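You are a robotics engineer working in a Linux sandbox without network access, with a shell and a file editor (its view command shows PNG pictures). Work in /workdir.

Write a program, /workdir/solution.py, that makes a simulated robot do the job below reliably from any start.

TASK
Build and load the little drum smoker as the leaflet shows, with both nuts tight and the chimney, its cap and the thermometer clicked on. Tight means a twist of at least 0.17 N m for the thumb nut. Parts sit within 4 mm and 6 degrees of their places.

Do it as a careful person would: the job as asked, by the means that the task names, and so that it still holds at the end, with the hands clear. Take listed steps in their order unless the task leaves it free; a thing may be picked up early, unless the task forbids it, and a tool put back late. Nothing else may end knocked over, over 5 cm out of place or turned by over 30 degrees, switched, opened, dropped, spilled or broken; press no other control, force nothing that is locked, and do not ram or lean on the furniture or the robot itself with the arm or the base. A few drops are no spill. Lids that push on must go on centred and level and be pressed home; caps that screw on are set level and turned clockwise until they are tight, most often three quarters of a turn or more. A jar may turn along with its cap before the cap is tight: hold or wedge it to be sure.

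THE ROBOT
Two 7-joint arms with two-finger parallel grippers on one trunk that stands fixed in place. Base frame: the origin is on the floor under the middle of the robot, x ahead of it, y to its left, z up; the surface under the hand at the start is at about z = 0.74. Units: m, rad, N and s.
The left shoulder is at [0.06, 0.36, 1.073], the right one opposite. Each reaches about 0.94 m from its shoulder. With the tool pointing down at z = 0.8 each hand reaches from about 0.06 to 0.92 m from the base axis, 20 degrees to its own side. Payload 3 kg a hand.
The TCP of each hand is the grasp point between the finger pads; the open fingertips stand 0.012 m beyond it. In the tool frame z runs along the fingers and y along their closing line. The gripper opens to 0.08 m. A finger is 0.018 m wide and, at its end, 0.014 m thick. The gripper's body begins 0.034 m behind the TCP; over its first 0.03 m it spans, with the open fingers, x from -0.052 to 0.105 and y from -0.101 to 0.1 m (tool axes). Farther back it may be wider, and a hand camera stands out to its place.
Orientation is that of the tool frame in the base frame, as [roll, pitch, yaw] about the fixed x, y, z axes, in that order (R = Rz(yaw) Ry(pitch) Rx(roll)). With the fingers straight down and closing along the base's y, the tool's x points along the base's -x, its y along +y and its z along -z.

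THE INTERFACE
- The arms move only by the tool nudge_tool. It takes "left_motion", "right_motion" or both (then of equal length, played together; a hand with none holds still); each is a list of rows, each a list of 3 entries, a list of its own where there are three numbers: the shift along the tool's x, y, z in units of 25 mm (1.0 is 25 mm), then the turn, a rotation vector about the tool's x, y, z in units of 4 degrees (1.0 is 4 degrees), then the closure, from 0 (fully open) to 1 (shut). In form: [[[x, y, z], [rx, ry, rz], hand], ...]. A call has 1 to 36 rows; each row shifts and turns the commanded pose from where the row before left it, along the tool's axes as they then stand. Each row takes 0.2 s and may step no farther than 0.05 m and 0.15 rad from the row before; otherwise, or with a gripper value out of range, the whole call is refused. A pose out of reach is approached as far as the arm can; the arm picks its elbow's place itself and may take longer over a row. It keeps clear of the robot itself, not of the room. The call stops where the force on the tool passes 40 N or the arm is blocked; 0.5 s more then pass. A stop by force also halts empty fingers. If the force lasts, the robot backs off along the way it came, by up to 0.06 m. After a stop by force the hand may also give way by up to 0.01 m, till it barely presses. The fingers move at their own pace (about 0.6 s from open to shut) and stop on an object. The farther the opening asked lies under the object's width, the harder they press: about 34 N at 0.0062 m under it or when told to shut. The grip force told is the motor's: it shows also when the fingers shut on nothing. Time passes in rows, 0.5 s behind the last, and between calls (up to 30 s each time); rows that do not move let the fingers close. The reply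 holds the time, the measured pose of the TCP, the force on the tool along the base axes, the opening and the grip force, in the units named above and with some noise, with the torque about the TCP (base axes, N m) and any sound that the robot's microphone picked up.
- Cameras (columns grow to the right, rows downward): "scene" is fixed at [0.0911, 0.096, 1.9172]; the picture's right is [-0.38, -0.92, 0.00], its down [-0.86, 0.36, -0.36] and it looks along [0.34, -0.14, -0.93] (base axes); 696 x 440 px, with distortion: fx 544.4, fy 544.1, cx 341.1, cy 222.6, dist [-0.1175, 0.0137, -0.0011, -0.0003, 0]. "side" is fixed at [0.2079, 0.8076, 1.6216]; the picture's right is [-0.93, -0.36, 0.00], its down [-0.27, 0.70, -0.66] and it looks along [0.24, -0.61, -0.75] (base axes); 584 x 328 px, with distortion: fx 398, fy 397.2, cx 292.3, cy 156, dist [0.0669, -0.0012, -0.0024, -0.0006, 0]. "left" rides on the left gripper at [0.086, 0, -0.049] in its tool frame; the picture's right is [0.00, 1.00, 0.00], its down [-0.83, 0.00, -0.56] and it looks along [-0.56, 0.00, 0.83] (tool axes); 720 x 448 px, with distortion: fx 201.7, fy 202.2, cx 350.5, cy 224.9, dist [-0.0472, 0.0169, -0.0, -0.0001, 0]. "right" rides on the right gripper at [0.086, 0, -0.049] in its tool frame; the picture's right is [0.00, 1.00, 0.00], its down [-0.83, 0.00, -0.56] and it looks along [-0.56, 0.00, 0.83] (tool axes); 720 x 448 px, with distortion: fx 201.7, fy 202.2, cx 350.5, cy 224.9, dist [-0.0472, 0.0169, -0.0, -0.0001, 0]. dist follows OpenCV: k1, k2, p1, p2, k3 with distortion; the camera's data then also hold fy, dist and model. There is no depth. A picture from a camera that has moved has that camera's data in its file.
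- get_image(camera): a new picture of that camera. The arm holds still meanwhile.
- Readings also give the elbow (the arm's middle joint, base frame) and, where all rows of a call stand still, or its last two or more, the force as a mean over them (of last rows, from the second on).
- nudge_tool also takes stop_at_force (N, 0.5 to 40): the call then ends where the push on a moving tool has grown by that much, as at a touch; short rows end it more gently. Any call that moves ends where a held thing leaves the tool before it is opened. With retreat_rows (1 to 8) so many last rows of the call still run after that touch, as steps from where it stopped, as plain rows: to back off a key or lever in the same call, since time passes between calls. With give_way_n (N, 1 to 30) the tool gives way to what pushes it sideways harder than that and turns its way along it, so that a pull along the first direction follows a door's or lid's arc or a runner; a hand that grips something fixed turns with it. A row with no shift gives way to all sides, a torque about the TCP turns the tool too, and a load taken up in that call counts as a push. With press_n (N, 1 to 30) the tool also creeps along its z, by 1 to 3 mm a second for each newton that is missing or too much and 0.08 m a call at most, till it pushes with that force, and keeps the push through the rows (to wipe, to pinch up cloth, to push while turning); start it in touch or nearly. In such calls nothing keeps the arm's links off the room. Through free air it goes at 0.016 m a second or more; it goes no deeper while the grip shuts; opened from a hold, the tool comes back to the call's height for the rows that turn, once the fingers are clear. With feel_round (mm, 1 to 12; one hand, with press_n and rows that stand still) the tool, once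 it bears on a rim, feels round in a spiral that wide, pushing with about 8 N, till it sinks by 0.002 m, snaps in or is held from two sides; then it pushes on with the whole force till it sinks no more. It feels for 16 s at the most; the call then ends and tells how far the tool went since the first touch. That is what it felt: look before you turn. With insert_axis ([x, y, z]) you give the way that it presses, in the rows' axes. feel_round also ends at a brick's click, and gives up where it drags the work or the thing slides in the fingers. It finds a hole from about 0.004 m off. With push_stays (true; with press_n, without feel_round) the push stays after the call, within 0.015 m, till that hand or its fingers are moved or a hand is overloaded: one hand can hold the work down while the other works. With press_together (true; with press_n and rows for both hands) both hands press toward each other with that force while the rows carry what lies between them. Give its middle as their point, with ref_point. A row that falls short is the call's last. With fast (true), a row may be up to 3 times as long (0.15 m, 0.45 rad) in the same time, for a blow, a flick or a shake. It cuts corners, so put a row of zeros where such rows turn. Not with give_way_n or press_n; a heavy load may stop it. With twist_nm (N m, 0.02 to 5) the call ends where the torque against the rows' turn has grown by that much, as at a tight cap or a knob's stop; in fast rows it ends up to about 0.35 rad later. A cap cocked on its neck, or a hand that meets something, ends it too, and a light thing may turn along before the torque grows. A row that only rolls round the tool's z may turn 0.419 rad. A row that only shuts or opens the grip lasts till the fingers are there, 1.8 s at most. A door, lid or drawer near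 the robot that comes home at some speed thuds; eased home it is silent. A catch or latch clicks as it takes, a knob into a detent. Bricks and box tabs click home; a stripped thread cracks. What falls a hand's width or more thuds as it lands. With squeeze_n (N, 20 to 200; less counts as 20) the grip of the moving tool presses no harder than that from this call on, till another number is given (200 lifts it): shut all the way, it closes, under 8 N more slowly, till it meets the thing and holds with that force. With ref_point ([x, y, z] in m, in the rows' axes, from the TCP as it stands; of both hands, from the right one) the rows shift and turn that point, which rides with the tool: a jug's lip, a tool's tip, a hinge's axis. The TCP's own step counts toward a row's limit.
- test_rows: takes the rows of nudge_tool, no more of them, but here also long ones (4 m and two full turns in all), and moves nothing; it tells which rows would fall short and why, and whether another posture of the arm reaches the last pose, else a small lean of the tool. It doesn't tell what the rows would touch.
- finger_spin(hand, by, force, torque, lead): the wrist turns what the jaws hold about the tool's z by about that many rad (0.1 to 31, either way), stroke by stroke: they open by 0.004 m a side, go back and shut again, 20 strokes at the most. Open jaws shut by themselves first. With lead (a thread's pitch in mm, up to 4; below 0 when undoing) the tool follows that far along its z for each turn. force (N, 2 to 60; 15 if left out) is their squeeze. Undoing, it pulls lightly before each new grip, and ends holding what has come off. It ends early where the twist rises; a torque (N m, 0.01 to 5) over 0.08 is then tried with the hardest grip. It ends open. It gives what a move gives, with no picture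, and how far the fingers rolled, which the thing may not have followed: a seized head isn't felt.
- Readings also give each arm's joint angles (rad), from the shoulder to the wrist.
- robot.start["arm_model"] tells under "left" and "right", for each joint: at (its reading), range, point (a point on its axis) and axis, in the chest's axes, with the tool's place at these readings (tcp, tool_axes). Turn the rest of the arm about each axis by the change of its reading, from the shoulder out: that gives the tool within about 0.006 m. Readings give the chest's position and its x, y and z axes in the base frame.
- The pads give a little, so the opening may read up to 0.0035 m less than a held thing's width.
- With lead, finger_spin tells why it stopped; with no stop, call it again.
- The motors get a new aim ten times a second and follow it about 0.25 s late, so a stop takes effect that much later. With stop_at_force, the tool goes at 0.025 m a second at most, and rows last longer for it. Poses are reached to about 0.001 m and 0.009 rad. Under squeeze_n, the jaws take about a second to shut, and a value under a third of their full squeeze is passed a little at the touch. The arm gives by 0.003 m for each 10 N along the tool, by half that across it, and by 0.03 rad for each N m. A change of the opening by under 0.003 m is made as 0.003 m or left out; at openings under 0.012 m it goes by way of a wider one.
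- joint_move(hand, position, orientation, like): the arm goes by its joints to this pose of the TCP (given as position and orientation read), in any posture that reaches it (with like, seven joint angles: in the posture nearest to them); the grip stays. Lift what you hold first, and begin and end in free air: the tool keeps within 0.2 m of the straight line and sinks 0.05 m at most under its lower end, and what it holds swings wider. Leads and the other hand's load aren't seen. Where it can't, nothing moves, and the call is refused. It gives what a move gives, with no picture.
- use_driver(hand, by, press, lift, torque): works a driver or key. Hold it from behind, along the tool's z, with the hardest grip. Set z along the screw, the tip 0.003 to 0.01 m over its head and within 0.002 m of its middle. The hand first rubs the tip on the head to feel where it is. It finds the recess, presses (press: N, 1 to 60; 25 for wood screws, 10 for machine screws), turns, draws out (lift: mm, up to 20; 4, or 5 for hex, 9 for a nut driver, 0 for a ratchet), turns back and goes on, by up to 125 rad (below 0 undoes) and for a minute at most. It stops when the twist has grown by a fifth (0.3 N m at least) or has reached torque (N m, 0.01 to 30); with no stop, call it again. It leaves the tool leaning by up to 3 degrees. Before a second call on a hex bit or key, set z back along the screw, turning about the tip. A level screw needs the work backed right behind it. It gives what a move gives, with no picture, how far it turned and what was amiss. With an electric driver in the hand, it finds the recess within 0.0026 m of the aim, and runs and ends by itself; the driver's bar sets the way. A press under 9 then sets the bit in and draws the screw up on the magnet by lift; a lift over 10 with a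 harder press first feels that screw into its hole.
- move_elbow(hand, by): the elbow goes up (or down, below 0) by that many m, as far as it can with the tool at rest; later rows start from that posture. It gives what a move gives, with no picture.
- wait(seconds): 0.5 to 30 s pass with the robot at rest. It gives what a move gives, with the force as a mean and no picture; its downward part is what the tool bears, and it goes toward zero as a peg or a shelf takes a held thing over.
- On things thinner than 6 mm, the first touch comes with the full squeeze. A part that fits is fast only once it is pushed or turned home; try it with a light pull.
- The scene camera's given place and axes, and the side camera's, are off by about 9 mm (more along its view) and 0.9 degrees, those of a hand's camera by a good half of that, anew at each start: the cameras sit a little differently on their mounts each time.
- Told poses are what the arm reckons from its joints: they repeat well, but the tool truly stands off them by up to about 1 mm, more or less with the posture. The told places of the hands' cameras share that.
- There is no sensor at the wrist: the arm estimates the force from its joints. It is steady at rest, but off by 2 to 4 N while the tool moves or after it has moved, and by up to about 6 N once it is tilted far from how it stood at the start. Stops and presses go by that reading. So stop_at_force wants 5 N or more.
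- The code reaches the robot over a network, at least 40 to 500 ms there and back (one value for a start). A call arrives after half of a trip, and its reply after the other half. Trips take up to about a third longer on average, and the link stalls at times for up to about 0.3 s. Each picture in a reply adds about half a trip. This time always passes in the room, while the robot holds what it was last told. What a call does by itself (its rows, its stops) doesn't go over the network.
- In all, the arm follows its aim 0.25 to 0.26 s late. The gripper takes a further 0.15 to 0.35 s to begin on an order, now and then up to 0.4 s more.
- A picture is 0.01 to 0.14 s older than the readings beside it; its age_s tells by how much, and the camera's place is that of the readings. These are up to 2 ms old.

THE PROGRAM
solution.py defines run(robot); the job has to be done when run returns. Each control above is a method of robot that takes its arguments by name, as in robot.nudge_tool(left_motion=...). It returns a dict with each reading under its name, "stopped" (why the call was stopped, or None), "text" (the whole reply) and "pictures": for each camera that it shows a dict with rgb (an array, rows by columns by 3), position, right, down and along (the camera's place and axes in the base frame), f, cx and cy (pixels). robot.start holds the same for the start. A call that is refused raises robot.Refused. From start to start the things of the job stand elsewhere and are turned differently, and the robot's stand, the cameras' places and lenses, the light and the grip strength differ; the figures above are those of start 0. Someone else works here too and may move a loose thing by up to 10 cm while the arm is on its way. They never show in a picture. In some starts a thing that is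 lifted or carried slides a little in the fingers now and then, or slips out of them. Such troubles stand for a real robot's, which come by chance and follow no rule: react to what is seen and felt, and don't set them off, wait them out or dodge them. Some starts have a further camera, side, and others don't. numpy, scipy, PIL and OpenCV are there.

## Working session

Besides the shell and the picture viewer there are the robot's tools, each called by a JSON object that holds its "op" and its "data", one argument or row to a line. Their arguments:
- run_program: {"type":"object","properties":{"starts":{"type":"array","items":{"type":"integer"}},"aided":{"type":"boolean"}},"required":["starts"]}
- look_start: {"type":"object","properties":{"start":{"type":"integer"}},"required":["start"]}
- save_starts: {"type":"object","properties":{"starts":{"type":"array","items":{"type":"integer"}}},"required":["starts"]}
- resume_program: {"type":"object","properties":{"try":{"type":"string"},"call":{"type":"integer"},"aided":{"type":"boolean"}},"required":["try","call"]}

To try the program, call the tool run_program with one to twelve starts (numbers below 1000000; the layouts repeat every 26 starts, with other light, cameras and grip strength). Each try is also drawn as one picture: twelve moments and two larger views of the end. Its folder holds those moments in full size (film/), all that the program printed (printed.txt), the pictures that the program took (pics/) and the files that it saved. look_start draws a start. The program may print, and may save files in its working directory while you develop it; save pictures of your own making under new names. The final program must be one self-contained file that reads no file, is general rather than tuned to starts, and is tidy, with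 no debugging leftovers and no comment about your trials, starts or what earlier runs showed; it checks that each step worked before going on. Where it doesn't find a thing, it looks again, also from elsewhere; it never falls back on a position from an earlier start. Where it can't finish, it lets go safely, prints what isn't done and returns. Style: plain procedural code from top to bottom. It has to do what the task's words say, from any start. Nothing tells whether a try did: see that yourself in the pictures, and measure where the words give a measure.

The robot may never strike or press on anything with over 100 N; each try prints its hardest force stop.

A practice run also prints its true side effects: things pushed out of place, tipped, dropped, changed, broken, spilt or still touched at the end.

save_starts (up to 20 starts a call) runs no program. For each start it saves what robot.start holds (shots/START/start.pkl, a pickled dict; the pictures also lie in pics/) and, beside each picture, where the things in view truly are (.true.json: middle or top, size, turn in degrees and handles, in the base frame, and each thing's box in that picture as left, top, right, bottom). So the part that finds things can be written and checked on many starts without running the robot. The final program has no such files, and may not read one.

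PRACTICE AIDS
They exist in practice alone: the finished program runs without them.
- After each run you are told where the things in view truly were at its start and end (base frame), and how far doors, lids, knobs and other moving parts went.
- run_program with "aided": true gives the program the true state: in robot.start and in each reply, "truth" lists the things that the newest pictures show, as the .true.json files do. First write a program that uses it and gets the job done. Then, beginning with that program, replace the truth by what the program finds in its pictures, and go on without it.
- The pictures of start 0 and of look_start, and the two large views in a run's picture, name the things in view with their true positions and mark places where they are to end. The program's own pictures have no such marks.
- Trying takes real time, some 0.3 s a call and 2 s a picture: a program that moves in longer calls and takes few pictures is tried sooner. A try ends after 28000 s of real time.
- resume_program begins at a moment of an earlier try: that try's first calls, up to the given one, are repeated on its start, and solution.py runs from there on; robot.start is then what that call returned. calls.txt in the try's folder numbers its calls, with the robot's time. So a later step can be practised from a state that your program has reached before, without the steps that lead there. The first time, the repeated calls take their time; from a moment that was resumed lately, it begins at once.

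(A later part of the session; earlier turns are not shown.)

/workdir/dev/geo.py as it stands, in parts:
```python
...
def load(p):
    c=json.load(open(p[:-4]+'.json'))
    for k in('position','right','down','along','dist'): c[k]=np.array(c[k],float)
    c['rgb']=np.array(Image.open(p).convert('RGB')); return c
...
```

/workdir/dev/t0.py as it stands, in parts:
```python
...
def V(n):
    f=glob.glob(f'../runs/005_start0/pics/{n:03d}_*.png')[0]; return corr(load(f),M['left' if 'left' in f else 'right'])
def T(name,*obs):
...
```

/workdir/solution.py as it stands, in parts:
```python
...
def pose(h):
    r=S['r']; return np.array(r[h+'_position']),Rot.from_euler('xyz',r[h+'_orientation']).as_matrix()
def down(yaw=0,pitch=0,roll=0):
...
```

View /workdir/v/a.png

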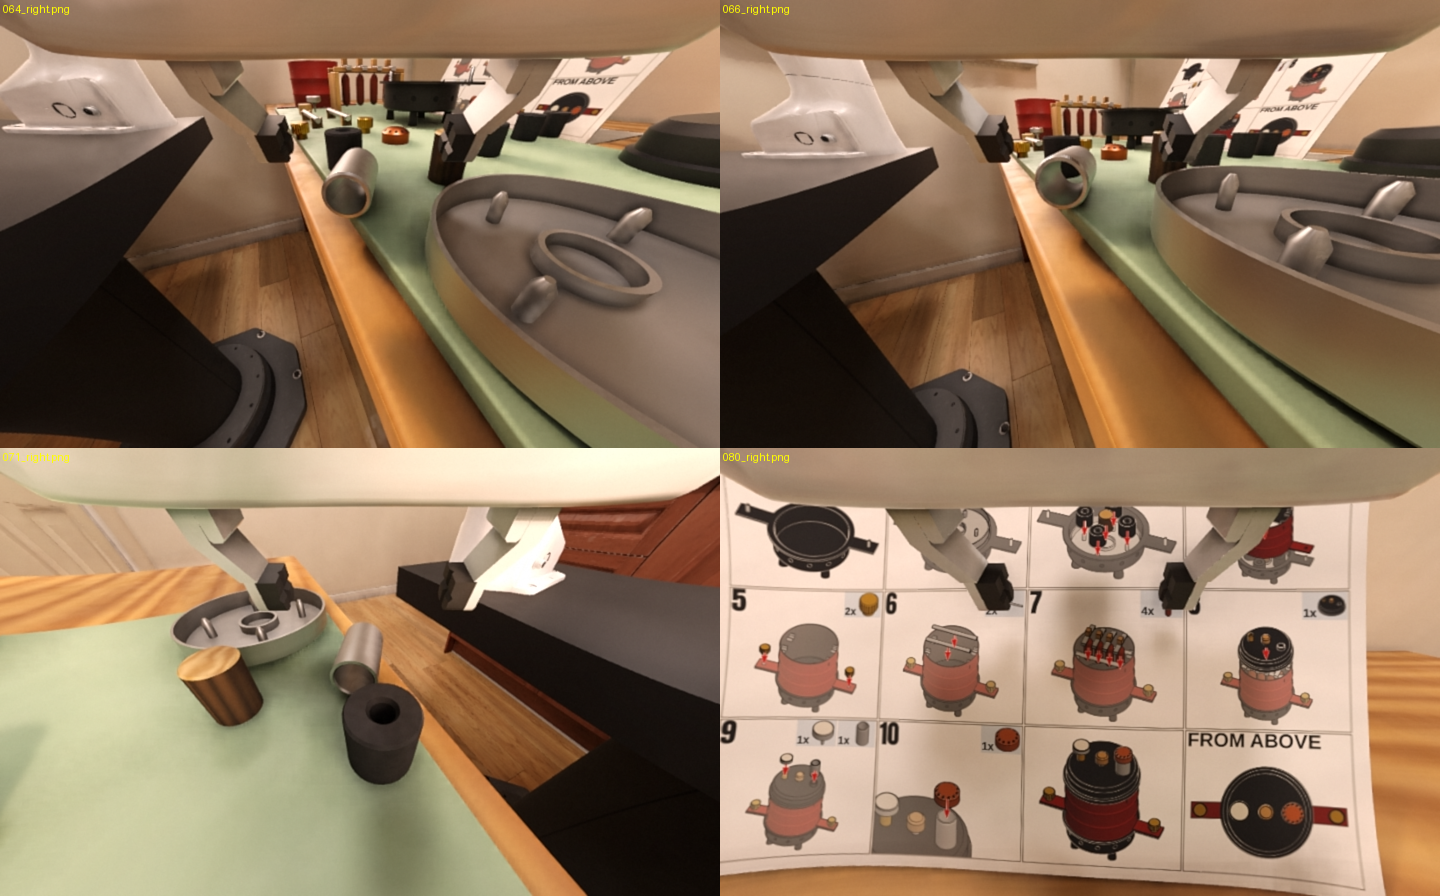

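```bash
cd /workdir
mkdir -p src; cat > src/a_geom.py <<'EOF'
"""Builds and loads the little drum smoker. Lengths are in mm, angles in degrees, poses are 4 x 4 matrices."""
import cv2
import numpy as np
from scipy import ndimage
from scipy.optimize import least_squares
from scipy.spatial.transform import Rotation

X, Y, Z = np.eye(3)


# ---------------------------------------------------------------- poses

def pose(place=(0, 0, 0), turn=(0, 0, 0)):
    """The pose with this place and this rotation vector."""
    T = np.eye(4)
    T[:3, :3] = Rotation.from_rotvec(np.array(turn, float), degrees=True).as_matrix()
    T[:3, 3] = place
    return T


def shift(x=0.0, y=0.0, z=0.0):
    return pose((x, y, z))


def spin(angle, axis=Z):
    return pose(turn=angle * axis)


def inv(T):
    return np.linalg.inv(T)


def apply(T, points):
    return np.asarray(points, float) @ T[:3, :3].T + T[:3, 3]


def unit(v):
    return v / np.maximum(np.linalg.norm(v, axis=-1, keepdims=True), 1e-9)


def rotvec(T):
    return Rotation.from_matrix(T[:3, :3]).as_rotvec(degrees=True)


def nudged(T, step):
    """T shifted by step[:3] and turned about its own origin by step[3:], both in the outer axes."""
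    out = pose(turn=step[3:]) @ T
    out[:3, 3] = T[:3, 3] + step[:3]
    return out


def apart(A, B):
    """The step that nudges pose A onto pose B."""
    return np.r_[B[:3, 3] - A[:3, 3], rotvec(B @ inv(A))]


def heading(v):
    return np.degrees(np.arctan2(v[1], v[0]))


def angle(a, b):
    return np.degrees(np.arccos(np.clip(unit(a) @ unit(b), -1, 1)))


def wrap(a, period=360):
    return (a + period / 2) % period - period / 2


# ---------------------------------------------------------------- solids

def lathe(colour, profile, x=0.0, y=0.0):
    """A solid of revolution about an upright axis; the profile lists (radius, height)."""
    return dict(colour=colour, profile=np.array(profile, float), at=np.array([x, y, 0.0]))


def post(colour, radius, low, high, x=0.0, y=0.0):
    return lathe(colour, [(0, low), (radius, low), (radius, high), (0, high)], x, y)


def tube(colour, inner, outer, low, high, x=0.0, y=0.0):
    return lathe(colour, [(inner, low), (outer, low), (outer, high), (inner, high), (inner, low)], x, y)


def box(colour, xs, ys, zs):
    return dict(colour=colour, low=np.min([xs, ys, zs], 1).astype(float), high=np.max([xs, ys, zs], 1).astype(float))


def first_hit(solids, origins, rays, skip=0.8):
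    """How far each ray runs, beyond skip, before it meets a solid, and which solid that is."""
    origins = np.broadcast_to(origins, rays.shape)
    rays = np.where(np.abs(rays) < 1e-9, 1e-9, rays)
    runs = []
    for solid in solids:
        if 'low' in solid:
            a, b = (solid['low'] - origins) / rays, (solid['high'] - origins) / rays
            near, far = np.minimum(a, b).max(1), np.maximum(a, b).min(1)
            runs.append(np.where((far > near + 1e-3) & (far > skip), np.maximum(near, skip), np.inf))
            continue
        (r0, z0), (r1, z1) = solid['profile'][:-1].T, solid['profile'][1:].T
        (px, py, pz), (dx, dy, dz) = (origins - solid['at']).T[..., None], rays.T[..., None]
        flat = z0 == z1
        slope = (r1 - r0) / np.where(flat, 1, z1 - z0)
        radius = r0 + slope * (pz - z0)
        a = dx * dx + dy * dy - (slope * dz) ** 2 + 1e-12
        b = px * dx + py * dy - radius * slope * dz
        root = b * b - a * (px * px + py * py - radius ** 2)
        t = (-b + np.sqrt(np.abs(root)) * np.array([-1, 1])[:, None, None]) / a
        t = np.where(flat, (z0 - pz) / dz, t)
        r, z = np.hypot(px + t * dx, py + t * dy), pz + t * dz
        met = np.where(flat, (r - r0) * (r - r1) < 0, (root > 0) & ((z - z0) * (z - z1) < 0)) & (t > skip)
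        runs.append(np.where(met, t, np.inf).min((0, 2)))
    return np.min(runs, 0), np.argmin(runs, 0)


def edges(solids, eye, step):
    """Points on the edges of the solids as seen from eye, their tangents, and which lie on an outline."""
    points, tangents, outline = [], [], []

    def line(a, b, is_outline):
        n = max(1, int(np.linalg.norm(b - a) / step))
        points.append(a + np.outer((np.arange(n) + 0.5) / n, b - a))
        tangents.append(np.tile(unit(b - a), (n, 1)))
        outline.append(np.full(n, is_outline))

    for solid in solids:
        if 'low' in solid:
            ends = solid['low'], solid['high']
            facing = eye < ends[0], eye > ends[1]
            for k, i, j in (0, 1, 2), (1, 2, 0), (2, 0, 1):
                for m, n in (0, 0), (0, 1), (1, 0), (1, 1):
                    if facing[m][i] or facing[n][j]:
                        a, b = ends[0].copy(), ends[1].copy()
                        a[i] = b[i] = ends[m][i]
                        a[j] = b[j] = ends[n][j]
                        line(a, b, facing[m][i] != facing[n][j])
            continue
        profile, seen_from = solid['profile'], eye - solid['at']
        far, side = np.hypot(*seen_from[:2]) + 1e-9, np.arctan2(seen_from[1], seen_from[0])
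        dr, dz = np.diff(profile, axis=0).T
        limit = dz * profile[:-1, 0] + dr * (seen_from[2] - profile[:-1, 1])
        for i, (r, z) in enumerate(profile[:-1]):
            if r > 0:
                n = max(10, int(2 * np.pi * r / step))
                phi = np.arange(n) * 2 * np.pi / n
                here, before = (dz[k] * far * np.cos(phi - side) > limit[k] for k in (i, i - 1))
                phi, n = phi[here | before], (here | before).sum()
                points.append(solid['at'] + np.c_[r * np.cos(phi), r * np.sin(phi), np.full(n, z)])
                tangents.append(np.c_[-np.sin(phi), np.cos(phi), np.zeros(n)])
                outline.append((here != before)[here | before])
            if dz[i] > step / 2 and abs(limit[i]) < dz[i] * far:
                for phi in side + np.array([-1, 1]) * np.arccos(limit[i] / (dz[i] * far)):
                    out = np.array([np.cos(phi), np.sin(phi), 0])
                    line(*(solid['at'] + out * r + Z * z for r, z in profile[i:i + 2]), True)
    return np.vstack(points), np.vstack(tangents), np.concatenate(outline)
EOF
cat > dev/dim.py <<'EOF'
import sys; sys.path.insert(0,'/workdir/src'); sys.path.insert(0,'/workdir/dev')
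from a_geom import *
import pickle,glob,geo
from PIL import Image, ImageDraw
np.set_printoptions(precision=2,suppress=True,linewidth=170)
def mkview(c,m,r=None,h=None):
    T=np.eye(4); T[:3,:3]=geo.Rm(c).T; T[:3,3]=c['position']*1000
    v=dict(c); v['told']=T; v['T']=T@pose(m[:3]*1000,np.degrees(m[3:])); v['img']=c['rgb'].astype(np.float32)
    if r is not None:
        t=np.eye(4); t[:3,:3]=Rotation.from_euler('xyz',r[h+'_orientation']).as_matrix(); t[:3,3]=np.array(r[h+'_position'])*1000; v['tool']=t; v['gap']=r[h+'_finger_gap']*1000
    return v
def proj(v,P,T=None):
    q=apply(inv(v['T'] if T is None else T),P); z=np.maximum(q[...,2],1e-3); x,y=q[...,0]/z,q[...,1]/z; k1,k2,p1,p2,k3=v['dist']; r=x*x+y*y
    s=1+k1*r+k2*r*r
    return np.stack([v['f']*(x*s+2*p1*x*y+p2*(r+2*x*x))+v['cx'],v['fy']*(y*s+p1*(r+2*y*y)+2*p2*x*y)+v['cy']],-1)
def search(v,uv,t,reach):
    n=np.c_[-t[:,1],t[:,0]]; s=np.arange(-reach-1.5,reach+1.6,0.5)
    prof=0
    for a in(-1.2,0,1.2):
        q=(uv[:,None]+a*t[:,None]+s[None,:,None]*n[:,None]).astype(np.float32)
        prof=prof+cv2.remap(v['img'],q[...,0],q[...,1],cv2.INTER_CUBIC,borderMode=cv2.BORDER_REPLICATE)/3
    g=np.linalg.norm(prof[:,4:]-prof[:,:-4]+prof[:,3:-1]-prof[:,1:-3],axis=2)/3; s=s[2:-2]
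    pk=(g[:,1:-1]>=g[:,2:])&(g[:,1:-1]>g[:,:-2])
    sc=np.where(pk,np.sqrt(g[:,1:-1])*np.exp(-(s[1:-1]/reach)**2*1.5),0); k=sc.argmax(1)+1; i=np.arange(len(uv))
    a,b,c=g[i,k-1],g[i,k],g[i,k+1]
    return s[k]+0.25*(a-c)/np.minimum(a-2*b+c,-1e-6),np.where(sc.max(1)>0,b,0),n
def vis(solids,T,v,step,hand=True):
    eye=apply(inv(T),v['T'][:3,3]); P,Tg,O=edges(solids,eye,step)
    ok=np.isinf(first_hit(solids,P,unit(eye-P))[0]); W=apply(T,P); uv=proj(v,W)
    ok&=(uv[:,0]>3)&(uv[:,0]<716)&(uv[:,1]>3)&(uv[:,1]<444)&(apply(inv(v['T']),W)[:,2]>10)
    if hand: ok&=(uv[:,1]<385)&~((uv[:,1]>278)&(np.abs(np.abs(uv[:,0]-352)-130)<70))
    t=unit(proj(v,W+Tg@T[:3,:3].T*.1)-uv)
    return ok,uv,t,O,P
def dimfit(model,x0,views,step=2.5,reaches=(6,4,3,2,2,1.5,1.5),sd=None,names=None,quiet=False):
    """model(x)->(solids,T). edge correspondence across perturbation by nearest model point"""
    from scipy.spatial import cKDTree
    x=np.array(x0,float); sd=np.full(len(x),2.) if sd is None else np.array(sd,float)
    for reach in reaches:
        A=[];B=[];Wt=[]
        for v in views:
            so,T=model(x); ok,uv,t,O,P=vis(so,T,v,step)
            if ok.sum()<3: continue
            d,g,n=search(v,uv[ok],t[ok],reach); J=[]
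            for k in range(len(x)):
                y=x.copy(); y[k]+=1e-4; s2,T2=model(y); P2=edges(s2,apply(inv(T2),v['T'][:3,3]),step)[0]
                P2=P2[ok] if len(P2)==len(P) else P2[cKDTree(P2).query(P[ok])[1]]
                j=((proj(v,apply(T2,P2))-uv[ok])*n).sum(1)/1e-4; J.append(np.where(np.abs(j)<50,j,0))
            A.append(np.array(J).T);B.append(d);Wt.append(np.clip(g/15,0,1)**2)
        A,B,Wt=np.vstack(A),np.concatenate(B),np.concatenate(Wt); dx=np.zeros(len(x))
        for it in range(6):
            w=Wt/(1+((B-A@dx)/(reach/3))**2)**2
            H=A.T@(A*w[:,None])+np.diag(2/sd**2); dx=np.linalg.solve(H,A.T@(w*B)+2*(np.array(x0)-x)/sd**2)
        x+=dx
    if not quiet: print(' '.join('%s=%.1f'%(n,a) for n,a in zip(names.split(),x)),' rms %.2f'%np.sqrt((w*(B-A@dx)**2).sum()/w.sum()))
    return x
def overlay(items,out,size=460,cols=3,step=2.5,hand=True):
    tiles=[]
    for v,so,T in items:
        ok,uv,t,O,P=vis(so,T,v,step,hand); u=uv[ok]
        if len(u)<3: continue
        c=(u.min(0)+u.max(0))/2; r=max((u.max(0)-u.min(0)).max()/2+8,20); k=size/(2*r)
        im=cv2.warpAffine(v['rgb'],np.array([[-k,0,k*(c[0]+r)],[0,-k,k*(c[1]+r)]]),(size,size),flags=cv2.INTER_CUBIC)
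        im=(255*(im/255.)**0.7).astype(np.uint8)
        for p,o in zip(u,O[ok]): cv2.circle(im,tuple(np.round(k*(c+r-p)*8).astype(int)),8,(0,255,255) if o else (255,0,255),-1,cv2.LINE_AA,3)
        tiles.append(im)
    while len(tiles)%cols: tiles.append(np.zeros_like(tiles[0]))
    Image.fromarray(np.vstack([np.hstack(tiles[i:i+cols]) for i in range(0,len(tiles),cols)])).save(out)
M1=pickle.load(open('/workdir/dev/m1.pkl','rb'))
def V(n,run='005_start0',M=None):
    f=glob.glob(f'/workdir/runs/{run}/pics/{n:03d}_*.png')[0]; return mkview(geo.load(f),(M or M1)[0,'left' if 'left' in f else 'right'])
def logviews(s,h):
    L=pickle.load(open(f'/workdir/runs/006_start{s}/log.pkl','rb')); return [mkview(c,M1[s,h],r,h) for hh,r,c in L if hh==h]
EOF
cd dev; cat > t2.py <<'EOF'
from dim import *
def base(x):
    ro,ri,zt,th,ew,el,sy,sr,sz,zf,rw,zb=x[4:]
    so=[lathe('k',[(0,zb),(rw,zb),(rw,zt-th),(ro,zt-th),(ro,zt),(ri,zt),(ri,zf),(0,zf)])]
    for s in(-1,1): so+=[box('k',(-ew,ew),(s*(ro-3),s*el),(zt-th,zt)),post('s',sr,zt,zt+sz,0,s*sy)]
    return so,pose((x[0],x[1],752+x[3]),(0,0,x[2]))
if __name__=='__main__':
    vs=[V(n) for n in(4,6,8,11,13,16,23,31,88,91,93,97,80)]
    x=dimfit(base,[617,60,0,0,78,68,70,3,15,132,117,3,16,24,72,20],vs,names='x y yaw z ro ri zt th ew el sy sr sz zf rw zb',sd=[5,5,1,.01]+[3]*12)
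    overlay([(v,*base(x)) for v in vs[:2]+vs[3:4]+vs[5:6]+vs[9:11]],'../v/a.png')
    for s,(bx,by) in((0,(617,60)),(4,(617,10)),(13,(617,60))):
        for h in('right','left'):
            vs=logviews(s,h)[:14]
            dimfit(base,np.r_[bx,by,x[2:]],vs,names='x y yaw z ro ri zt th ew el sy sr sz zf rw zb',sd=[5,5,1,2]+[3,3,.01]+[3]*9,reaches=(4,2,1.5),step=4)
EOF
time python3 t2.py
```

```text
x=616.9 y=55.2 yaw=0.3 z=0.0 ro=79.7 ri=69.2 zt=69.5 th=0.0 ew=15.0 el=131.5 sy=116.3 sr=2.3 sz=16.2 zf=26.0 rw=69.2 zb=19.1  rms 0.27
x=616.2 y=55.2 yaw=0.5 z=-0.4 ro=79.8 ri=69.3 zt=69.5 th=2.7 ew=15.0 el=131.8 sy=115.8 sr=2.1 sz=18.6 zf=25.6 rw=69.0 zb=19.1  rms 0.25
x=616.1 y=55.2 yaw=0.3 z=-0.3 ro=79.9 ri=69.0 zt=69.5 th=2.7 ew=15.1 el=131.3 sy=115.9 sr=1.5 sz=18.4 zf=26.2 rw=68.7 zb=19.1  rms 0.27
x=617.8 y=4.9 yaw=0.1 z=0.0 ro=79.7 ri=69.1 zt=69.5 th=2.2 ew=14.9 el=131.7 sy=118.5 sr=1.8 sz=13.4 zf=26.1 rw=68.8 zb=19.2  rms 0.24
x=617.3 y=6.0 yaw=0.1 z=-1.3 ro=80.1 ri=68.8 zt=69.5 th=2.2 ew=15.1 el=132.0 sy=119.3 sr=2.1 sz=15.8 zf=25.9 rw=67.9 zb=19.2  rms 0.29
x=616.9 y=55.5 yaw=0.1 z=0.9 ro=79.6 ri=69.0 zt=69.5 th=2.2 ew=14.7 el=131.4 sy=115.6 sr=2.5 sz=18.2 zf=25.9 rw=69.0 zb=19.5  rms 0.21
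x=616.3 y=59.2 yaw=0.2 z=-1.2 ro=78.3 ri=69.5 zt=69.5 th=2.3 ew=15.0 el=133.0 sy=116.5 sr=1.8 sz=16.7 zf=26.9 rw=70.9 zb=18.8  rms 0.28
real	0m12.644s
user	0m12.139s
sys	0m0.505s
```

View /workdir/v/a.png

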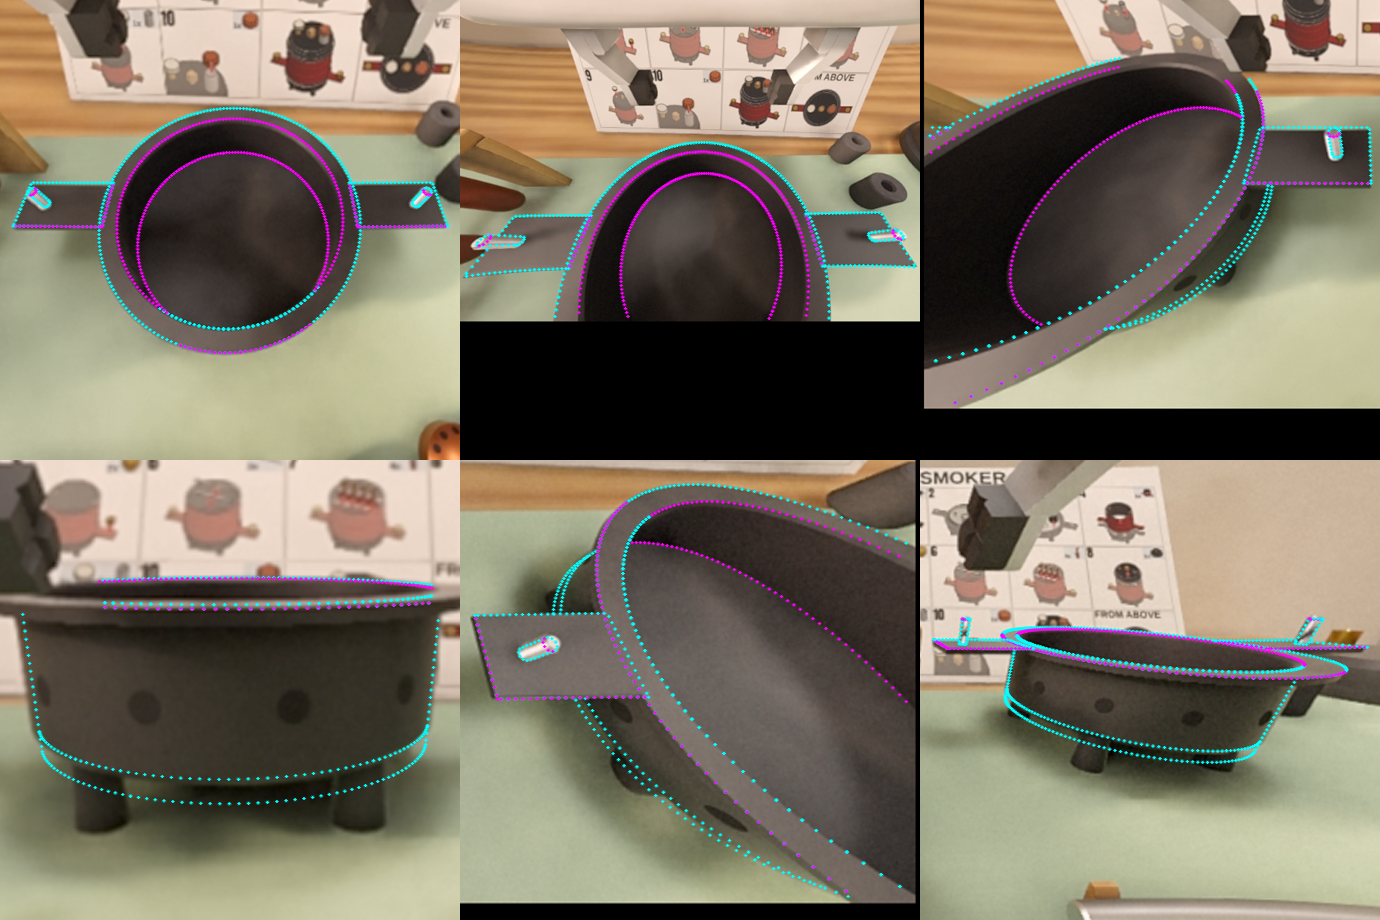

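```bash
cd /workdir/dev; cat > t3.py <<'EOF'
from dim import *
from t2 import base
vs=[V(n) for n in(4,6,8,11,13,16,23,31,88,91,93,97,80)]
dimfit(base,[617,55,0,0,80,69,70,3,15,132,116,3,16.5,26,72,23],vs,names='x y yaw z ro ri zt th ew el sy sr sz zf rw zb',sd=[5,5,1,.01]+[1]*12,reaches=(3,2,2,1.5))
it=[]
def basket(x):
    ro,ri,h,f,co,ci,ch,pr,r,ph,pt=x[3:]
    so=[lathe('s',[(0,0),(ro,0),(ro,h),(ri,h),(ri,f),(co,f),(co,ch),(ci,ch),(ci,f),(0,f)])]
    for a,b in((1,0),(0,1),(-1,0),(0,-1)): so.append(lathe('s',[(0,f),(r,f),(r,ph),(r/2.5,pt),(0,pt)],a*pr,b*pr))
    return so,pose((x[0],x[1],752),(0,0,x[2]))
vs=[V(n) for n in(42,45,47,33,35)]+[V(n,'007_start0') for n in(64,66,71)]
x=dimfit(basket,[438,-307,3,66,64,21,3,18,15.5,10,43,4,15,20],vs,names='x y yaw ro ri h f co ci ch pr r ph pt',reaches=(3,3,2,2,1.5,1.5),step=2)
it+=[(vs[i],*basket(x)) for i in(0,2,6)]
def lid(x):
    ro,z1,r2,z2,z3,r4,z4,kr,k0,k1,sx,sr,sz,bx,br,bz=x[3:]
    so=[lathe('k',[(0,0),(ro,0),(ro,z1),(r2,z2),(r2,z3),(r4,z4),(0,z4)]),post('k',6,z4,k0),lathe('w',[(0,k0),(kr,k0),(kr,k1-2),(kr-2,k1),(0,k1)]),tube('g',3,sr,z4,sz,-sx,0),lathe('k',[(0,z4),(br,z4),(br,bz-2),(br-2,bz),(0,bz)],bx,0)]
    return so,pose((x[0],x[1],752),(0,0,x[2]))
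vs=[V(n) for n in(50,53,55,57,60,42,11,4)]
x=dimfit(lid,[707,-313,-146,79.5,9,75,14,30,66,38,13,50,66,45,7,60,45,12,47],vs,names='x y yaw ro z1 r2 z2 z3 r4 z4 kr k0 k1 sx sr sz bx br bz',reaches=(4,3,2,2,1.5,1.5),step=2)
it+=[(vs[i],*lid(x)) for i in(1,3,4)]
def drum(x):
    ro,ri,h,ew,el,et,hy,hr,sy,sw,sx,s0,s1,st=x[3:]
    so=[tube('r',ri,ro,0,h)]
    for s in(-1,1):
        so+=[box('r',(s*74,s*el),(-ew,ew),(0,et)),tube('k',hr,hr+.01,0,et+.01,s*hy,0)]
        for u in(-1,1):
            so+=[box('s',(s*sx,s*67),(u*sy-sw,u*sy+sw),(s0-3,s0))]+[box('s',(s*sx,s*67),(u*sy+w*sw,u*sy+w*(sw+st)),(s0-3,s1)) for w in(-1,1)]
    return so,pose((x[0],x[1],752),(0,0,x[2]))
vs=[V(n) for n in(64,66,69,71,74,76,80,82,88,91)]
x=dimfit(drum,[505,456,-4,74,71.5,120,15,132,3,116,4.5,24,7,55,96,106,3],vs,names='x y yaw ro ri h ew el et hy hr sy sw sx s0 s1 st',reaches=(4,3,2,2,1.5,1.5),step=2)
it+=[(vs[i],*drum(x)) for i in(2,4)]+[(vs[1],drum(x)[0][9:],drum(x)[1])]
overlay(it,'../v/a.png')
EOF
time python3 t3.py
```

```text
x=616.9 y=55.2 yaw=0.3 z=0.0 ro=79.7 ri=69.2 zt=69.5 th=3.8 ew=15.0 el=131.6 sy=116.3 sr=2.4 sz=16.9 zf=26.2 rw=70.7 zb=24.8  rms 0.28
x=438.5 y=-306.7 yaw=3.4 ro=66.2 ri=64.1 h=19.6 f=2.7 co=18.1 ci=15.4 ch=10.7 pr=42.3 r=3.6 ph=13.5 pt=20.5  rms 0.30
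x=707.1 y=-311.9 yaw=-145.4 ro=79.3 z1=9.8 r2=74.5 z2=12.3 z3=30.0 r4=67.9 z4=38.0 kr=13.2 k0=48.9 k1=65.1 sx=46.2 sr=7.8 sz=57.8 bx=45.1 br=11.6 bz=47.6  rms 0.27
x=504.1 y=456.0 yaw=-3.6 ro=73.0 ri=73.0 h=119.6 ew=14.9 el=131.7 et=3.2 hy=116.0 hr=3.8 sy=23.9 sw=7.4 sx=53.7 s0=97.3 s1=105.7 st=2.3  rms 0.25
real	0m12.773s
user	0m14.002s
sys	0m0.156s
```

View /workdir/v/a.png

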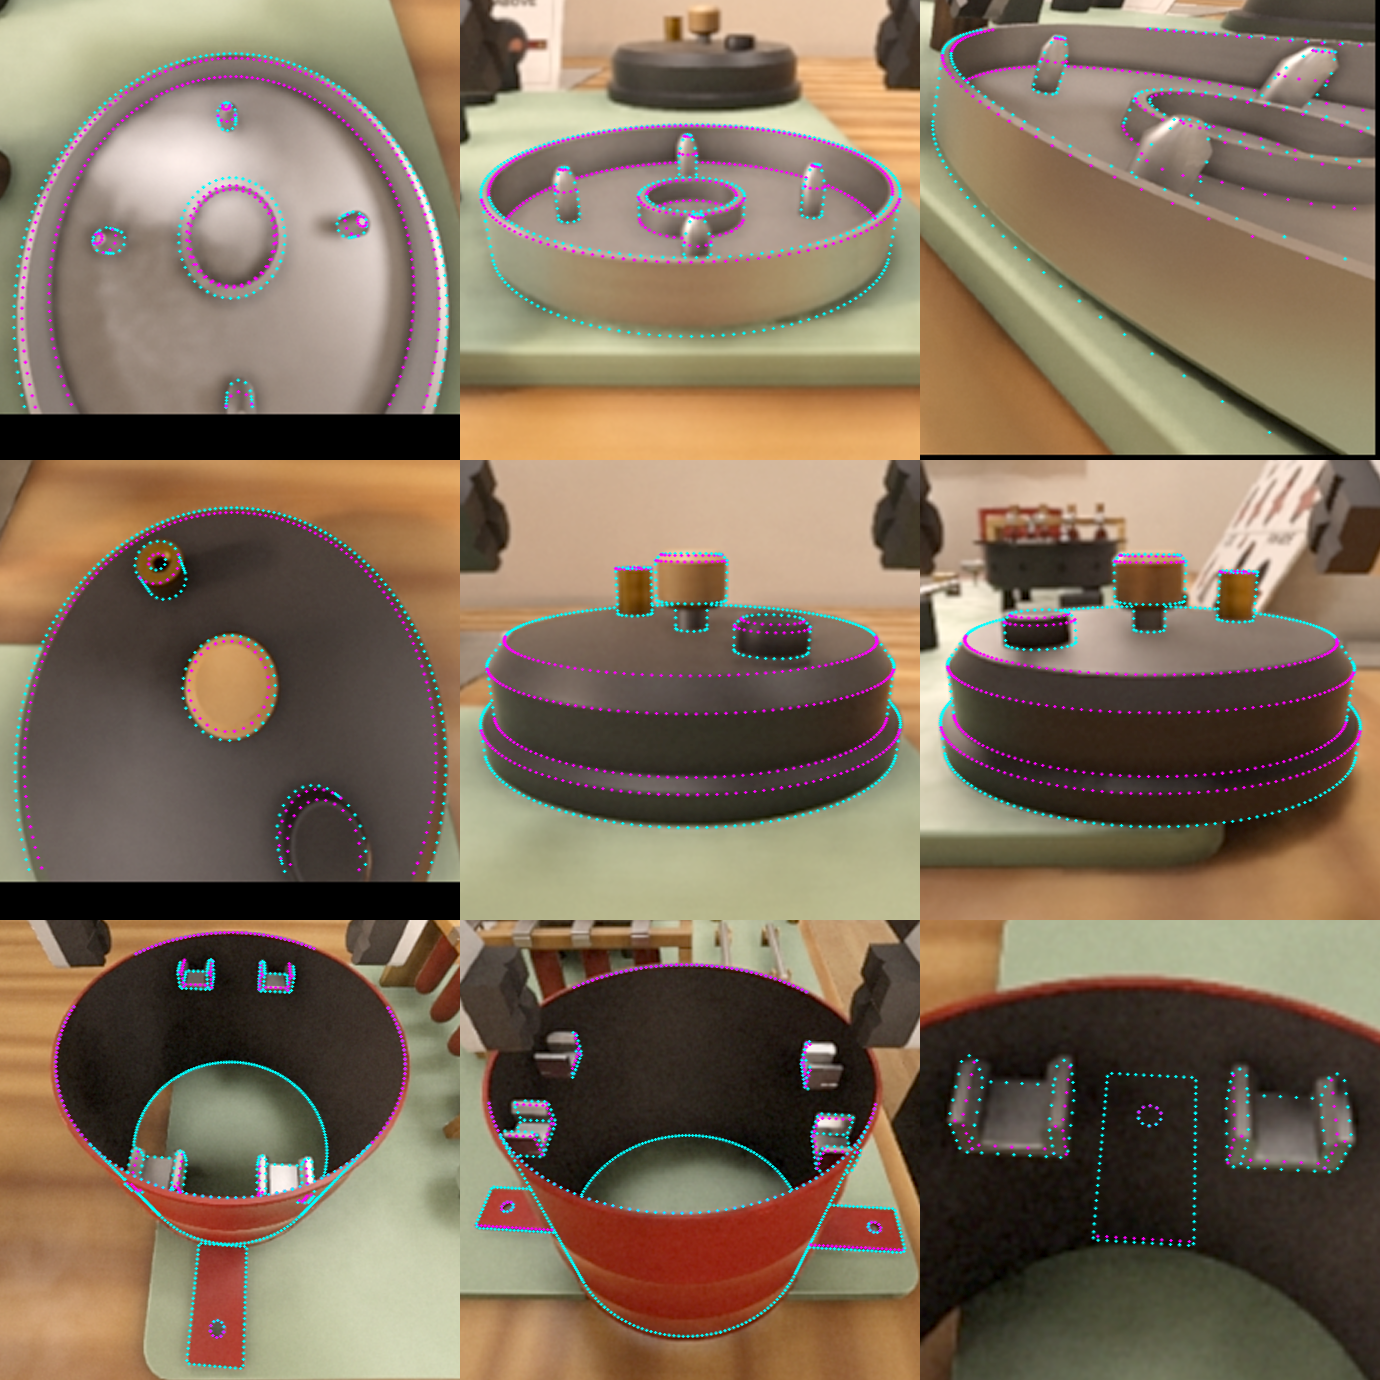

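```bash
cd /workdir/dev; cat > t4.py <<'EOF'
from dim import *
it=[]
def F(model,x0,ns,names,show,extra=[],**k):
    vs=[V(n) for n in ns]+[V(n,'007_start0') for n in extra]
    x=dimfit(model,x0,vs,names=names,step=1.2,**k); it.extend((vs[i],*model(x)) for i in show); return x
R=(3,2,2,1.5,1.5,1.2)
F(lambda x:([tube('k',x[3],x[2],0,x[4])],pose((x[0],x[1],752))),[390,-141,16,6,34],(33,26,28,47,45,35),'x y ro ri h',(0,6),[71],reaches=R)
F(lambda x:([post('k',x[2],0,x[3])],pose((x[0],x[1],752))),[456,-203,13.7,38],(33,42,45,47,35),'x y r h',(1,),[71],reaches=R)
F(lambda x:([lathe('g',[(0,0),(x[2],0),(x[2],x[3]),(x[4],x[3]),(x[4],x[5]),(x[6],x[7]),(0,x[7])])],pose((x[0],x[1],752))),[472,-5,6.5,8,12.5,21,11.5,22],(16,23,26,28,31,18,21,33),'x y rb zb r z1 r2 z2',(0,1,3),reaches=R)
F(lambda x:([lathe('g',[(0,0),(x[2],0),(x[2],x[3]),(x[4],x[3]),(x[4],x[5]),(x[6],x[7]),(0,x[7])])],pose((x[0],x[1],752))),[373,0,6.5,8,12.5,21,11.5,22],(23,26,28,21,35,38),'x y rb zb r z1 r2 z2',(2,),reaches=R)
F(lambda x:([lathe('c',[(0,0),(x[2],0),(x[2],x[3]),(x[4],x[5]),(x[6],x[7]),(0,x[8])])],pose((x[0],x[1],752))),[484,-73,18,12,13,17,7,19.5,20],(16,26,28,31,18,21,33,45),'x y r z1 r2 z2 r3 z3 z4',(0,2,3),reaches=(5,)+R)
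F(lambda x:([lathe('s',[(0,0),(x[2],0),(x[2],x[3]),(x[4],x[3]),(x[4],x[5]),(x[6],x[5]),(x[6],x[7]),(0,x[7])])],pose((x[0],x[1],752))),[458,299,2.5,17,5,25,17.5,37],(80,82,85,93,69,76,64),'x y rs z1 r2 z2 r h',(1,2,3),reaches=(4,)+R)
F(lambda x:([tube('s',x[5],x[4],-x[6],x[6])],pose(x[:3],(0,0,x[3]))@spin(90+x[7],Y)),[371,-197,767,60,15,12,24,0],(33,35,38,45,47),'x y z yaw ro ri hl tilt',(0,3,5,6),[64,66,71],reaches=(8,6,4)+R,sd=[5,5,2,10,2,2,3,3])
def hanger(x):
    kw,kl,k0,k1,bw,bl,b0,lip,sr,s0,s1=x[2:]
    return [box('w',(-kw,kw),(-kl,kl),(k0,k1)),box('s',(-bw,bw),(-bl,bl),(b0,k0))]+[box('s',(-bw,bw),(s*(bl-2),s*bl),(lip,k0)) for s in(-1,1)]+[lathe('r',[(0,s0),(sr*.7,s0+sr*.3),(sr,s0+sr),(sr,s1-sr),(sr*.7,s1-sr*.3),(0,s1)])],pose((x[0],x[1],752))
F(hanger,[577,260,7,7,101,117,7,34,99,94,11,14,90],(88,91,97,80,93,16,4,13,8),'x y kw kl k0 k1 bw bl b0 lip sr s0 s1',(0,1,2),reaches=R)
F(hanger,[537,260,7,7,101,117,7,34,99,94,11,14,90],(88,97,80,93,16,4,13,8),'x y kw kl k0 k1 bw bl b0 lip sr s0 s1',(3,4),reaches=R)
F(lambda x:([post('s',x[3],-x[4],x[4])],pose(x[:3],(90,0,0))),[466,120,767,5,65],(16,18,21,23,26,80,82,93),'x y z r hl',(0,),reaches=R)
overlay(it,'../v/a.png',size=280,cols=5,step=1.8)
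EOF
time python3 t4.py
```

```text
x=389.3 y=-140.8 ro=16.0 ri=6.4 h=33.2  rms 0.24
x=455.8 y=-202.2 r=13.9 h=36.8  rms 0.22
x=471.3 y=-4.7 rb=7.0 zb=9.0 r=12.3 z1=20.9 r2=10.9 z2=22.4  rms 0.25
x=372.7 y=0.1 rb=8.0 zb=8.1 r=12.2 z1=20.2 r2=11.3 z2=21.9  rms 0.26
x=485.1 y=-74.4 r=18.2 z1=12.3 r2=14.1 z2=16.7 r3=7.2 z3=19.1 z4=20.0  rms 0.26
x=458.2 y=297.7 rs=2.1 z1=18.4 r2=5.4 z2=26.2 r=17.5 h=36.8  rms 0.26
x=373.4 y=-201.2 z=766.7 yaw=56.2 ro=14.0 ri=12.7 hl=23.9 tilt=-1.1  rms 0.26
x=576.6 y=259.9 kw=7.2 kl=6.9 k0=100.2 k1=116.5 bw=6.2 bl=34.0 b0=100.2 lip=95.0 sr=10.5 s0=13.2 s1=89.4  rms 0.25
x=536.2 y=260.0 kw=5.7 kl=6.4 k0=100.1 k1=116.4 bw=6.3 bl=34.2 b0=100.0 lip=95.0 sr=10.3 s0=13.8 s1=88.6  rms 0.24
x=466.6 y=119.9 z=766.1 r=5.0 hl=63.7  rms 0.26
real	0m8.521s
user	0m8.373s
sys	0m0.304s
```

View /workdir/v/a.png

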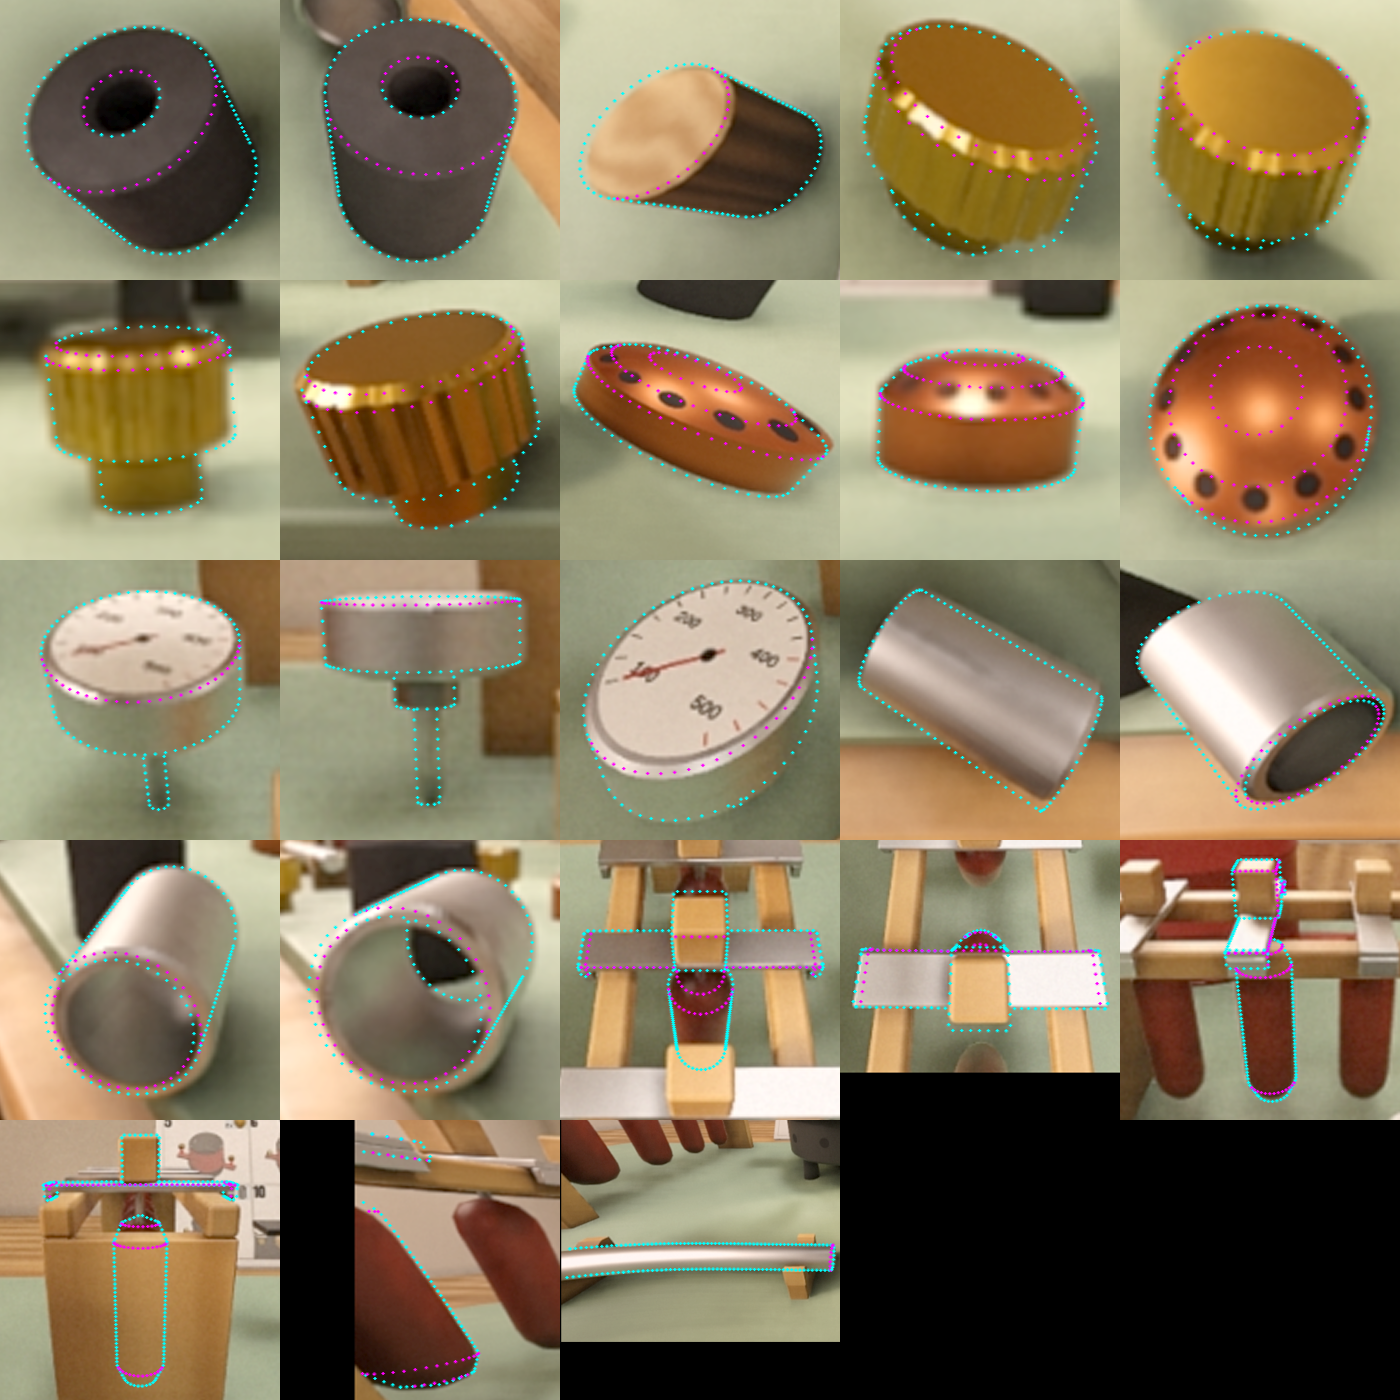

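```bash
cd /workdir/dev
cat > t5.py <<'EOF'
from dim import *
def fing(x,g):
    w,z0,z1,t,t2,zz,w2=x[3:]; so=[]
    for s in(-1,1): so+=[box('k',(-w,w),(s*(g/2+.8),s*(g/2+t)),(z0,z1)),box('w',(-w2,w2),(s*(g/2+t),s*(g/2+t2)),(zz,z1))]
    return so
it=[]
for s in(0,4,13):
  for h in('right','left'):
    vs=logviews(s,h)[14:19]
    # put every view in the tool frame, stacking gaps by giving each its own model
    ws=[]
    for v in vs:
        w=dict(v); w['T']=inv(v['tool'])@v['T']; ws.append(w)
    if s==0: print(h,(inv(vs[0]['tool'])@vs[0]['told']).round(4).tolist())
    import dim
    x0=np.array([0,0,0,9,-5.5,12,7.5,12,-5.5,9.]); x=x0.copy()
    for reach in(3,2,2,1.5,1.5):
        A=[];B=[];Wt=[]
        for v in ws:
            so=fing(x,v['gap']); T=pose(x[:3]); ok,uv,t,O,P=vis(so,T,v,.8,False)
            ok&=(np.abs(P[:,1])>v['gap']/2+2)&~((P[:,2]<-4)&(np.abs(P[:,1])>v['gap']/2+x[6]-.2))
            d,g,n=search(v,uv[ok],t[ok],reach); J=[]
            for k in range(len(x)):
                y=x.copy(); y[k]+=1e-4; P2=edges(fing(y,v['gap']),apply(inv(pose(y[:3])),v['T'][:3,3]),.8)[0]
                from scipy.spatial import cKDTree
                P2=P2[cKDTree(P2).query(P[ok])[1]]; j=((proj(v,P2+y[:3])-uv[ok])*n).sum(1)/1e-4; J.append(np.where(abs(j)<50,j,0))
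            A.append(np.array(J).T);B.append(d);Wt.append(np.clip(g/25,0,1)**2)
        A,B,Wt=np.vstack(A),np.concatenate(B),np.concatenate(Wt); dx=np.zeros(len(x)); sd=np.array([3,3,3,.01,1,.01,1,1,.01,.01])
        for _ in range(6):
            w=Wt/(1+((B-A@dx)/(reach/3))**2)**2; dx=np.linalg.solve(A.T@(A*w[:,None])+np.diag(1/sd**2),A.T@(w*B)+(x0-x)/sd**2)
        x+=dx
    print(s,h,x,np.sqrt((w*(B-A@dx)**2).sum()/w.sum()))
    if s!=4: it+=[(ws[3],fing(x,ws[3]['gap']),pose(x[:3])),(ws[4],fing(x,ws[4]['gap'])[:2],pose(x[:3]))]
overlay(it,'../v/a.png',size=340,cols=4,step=1,hand=False)
EOF
python3 t5.py
```

```text
right [[-0.0008, -0.8272, -0.5619, 86.4381], [1.0, -0.0005, -0.0007, -0.3538], [0.0003, -0.5619, 0.8272, -48.5187], [0.0, 0.0, 0.0, 1.0]]
0 right [ 2.33 -0.05 -3.44  9.   -1.81 12.    7.88 12.89 -5.5   9.  ] 0.26510362041985164
left [[-0.0008, -0.8276, -0.5613, 86.4795], [1.0, -0.0005, -0.0006, 0.3823], [0.0002, -0.5613, 0.8276, -48.516], [0.0, 0.0, 0.0, 1.0]]
0 left [ 0.06  0.37 -1.22  9.   -4.27 12.    8.27 13.27 -5.5   9.  ] 0.22928704159049512
4 right [ 1.55  0.02 -0.99  9.   -5.49 12.    7.87 12.99 -5.5   9.  ] 0.2073944863970645
4 left [ 1.32 -0.38 -0.63  9.   -5.44 12.    8.06 12.94 -5.5   9.  ] 0.26294407425335364
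13 right [ 1.21 -0.51 -0.59  9.   -5.52 12.    7.84 13.03 -5.5   9.  ] 0.23652291073648296
13 left [ 1.47  0.4  -3.1   9.   -2.42 12.    6.87 11.82 -5.5   9.  ] 0.18884614929363494
```

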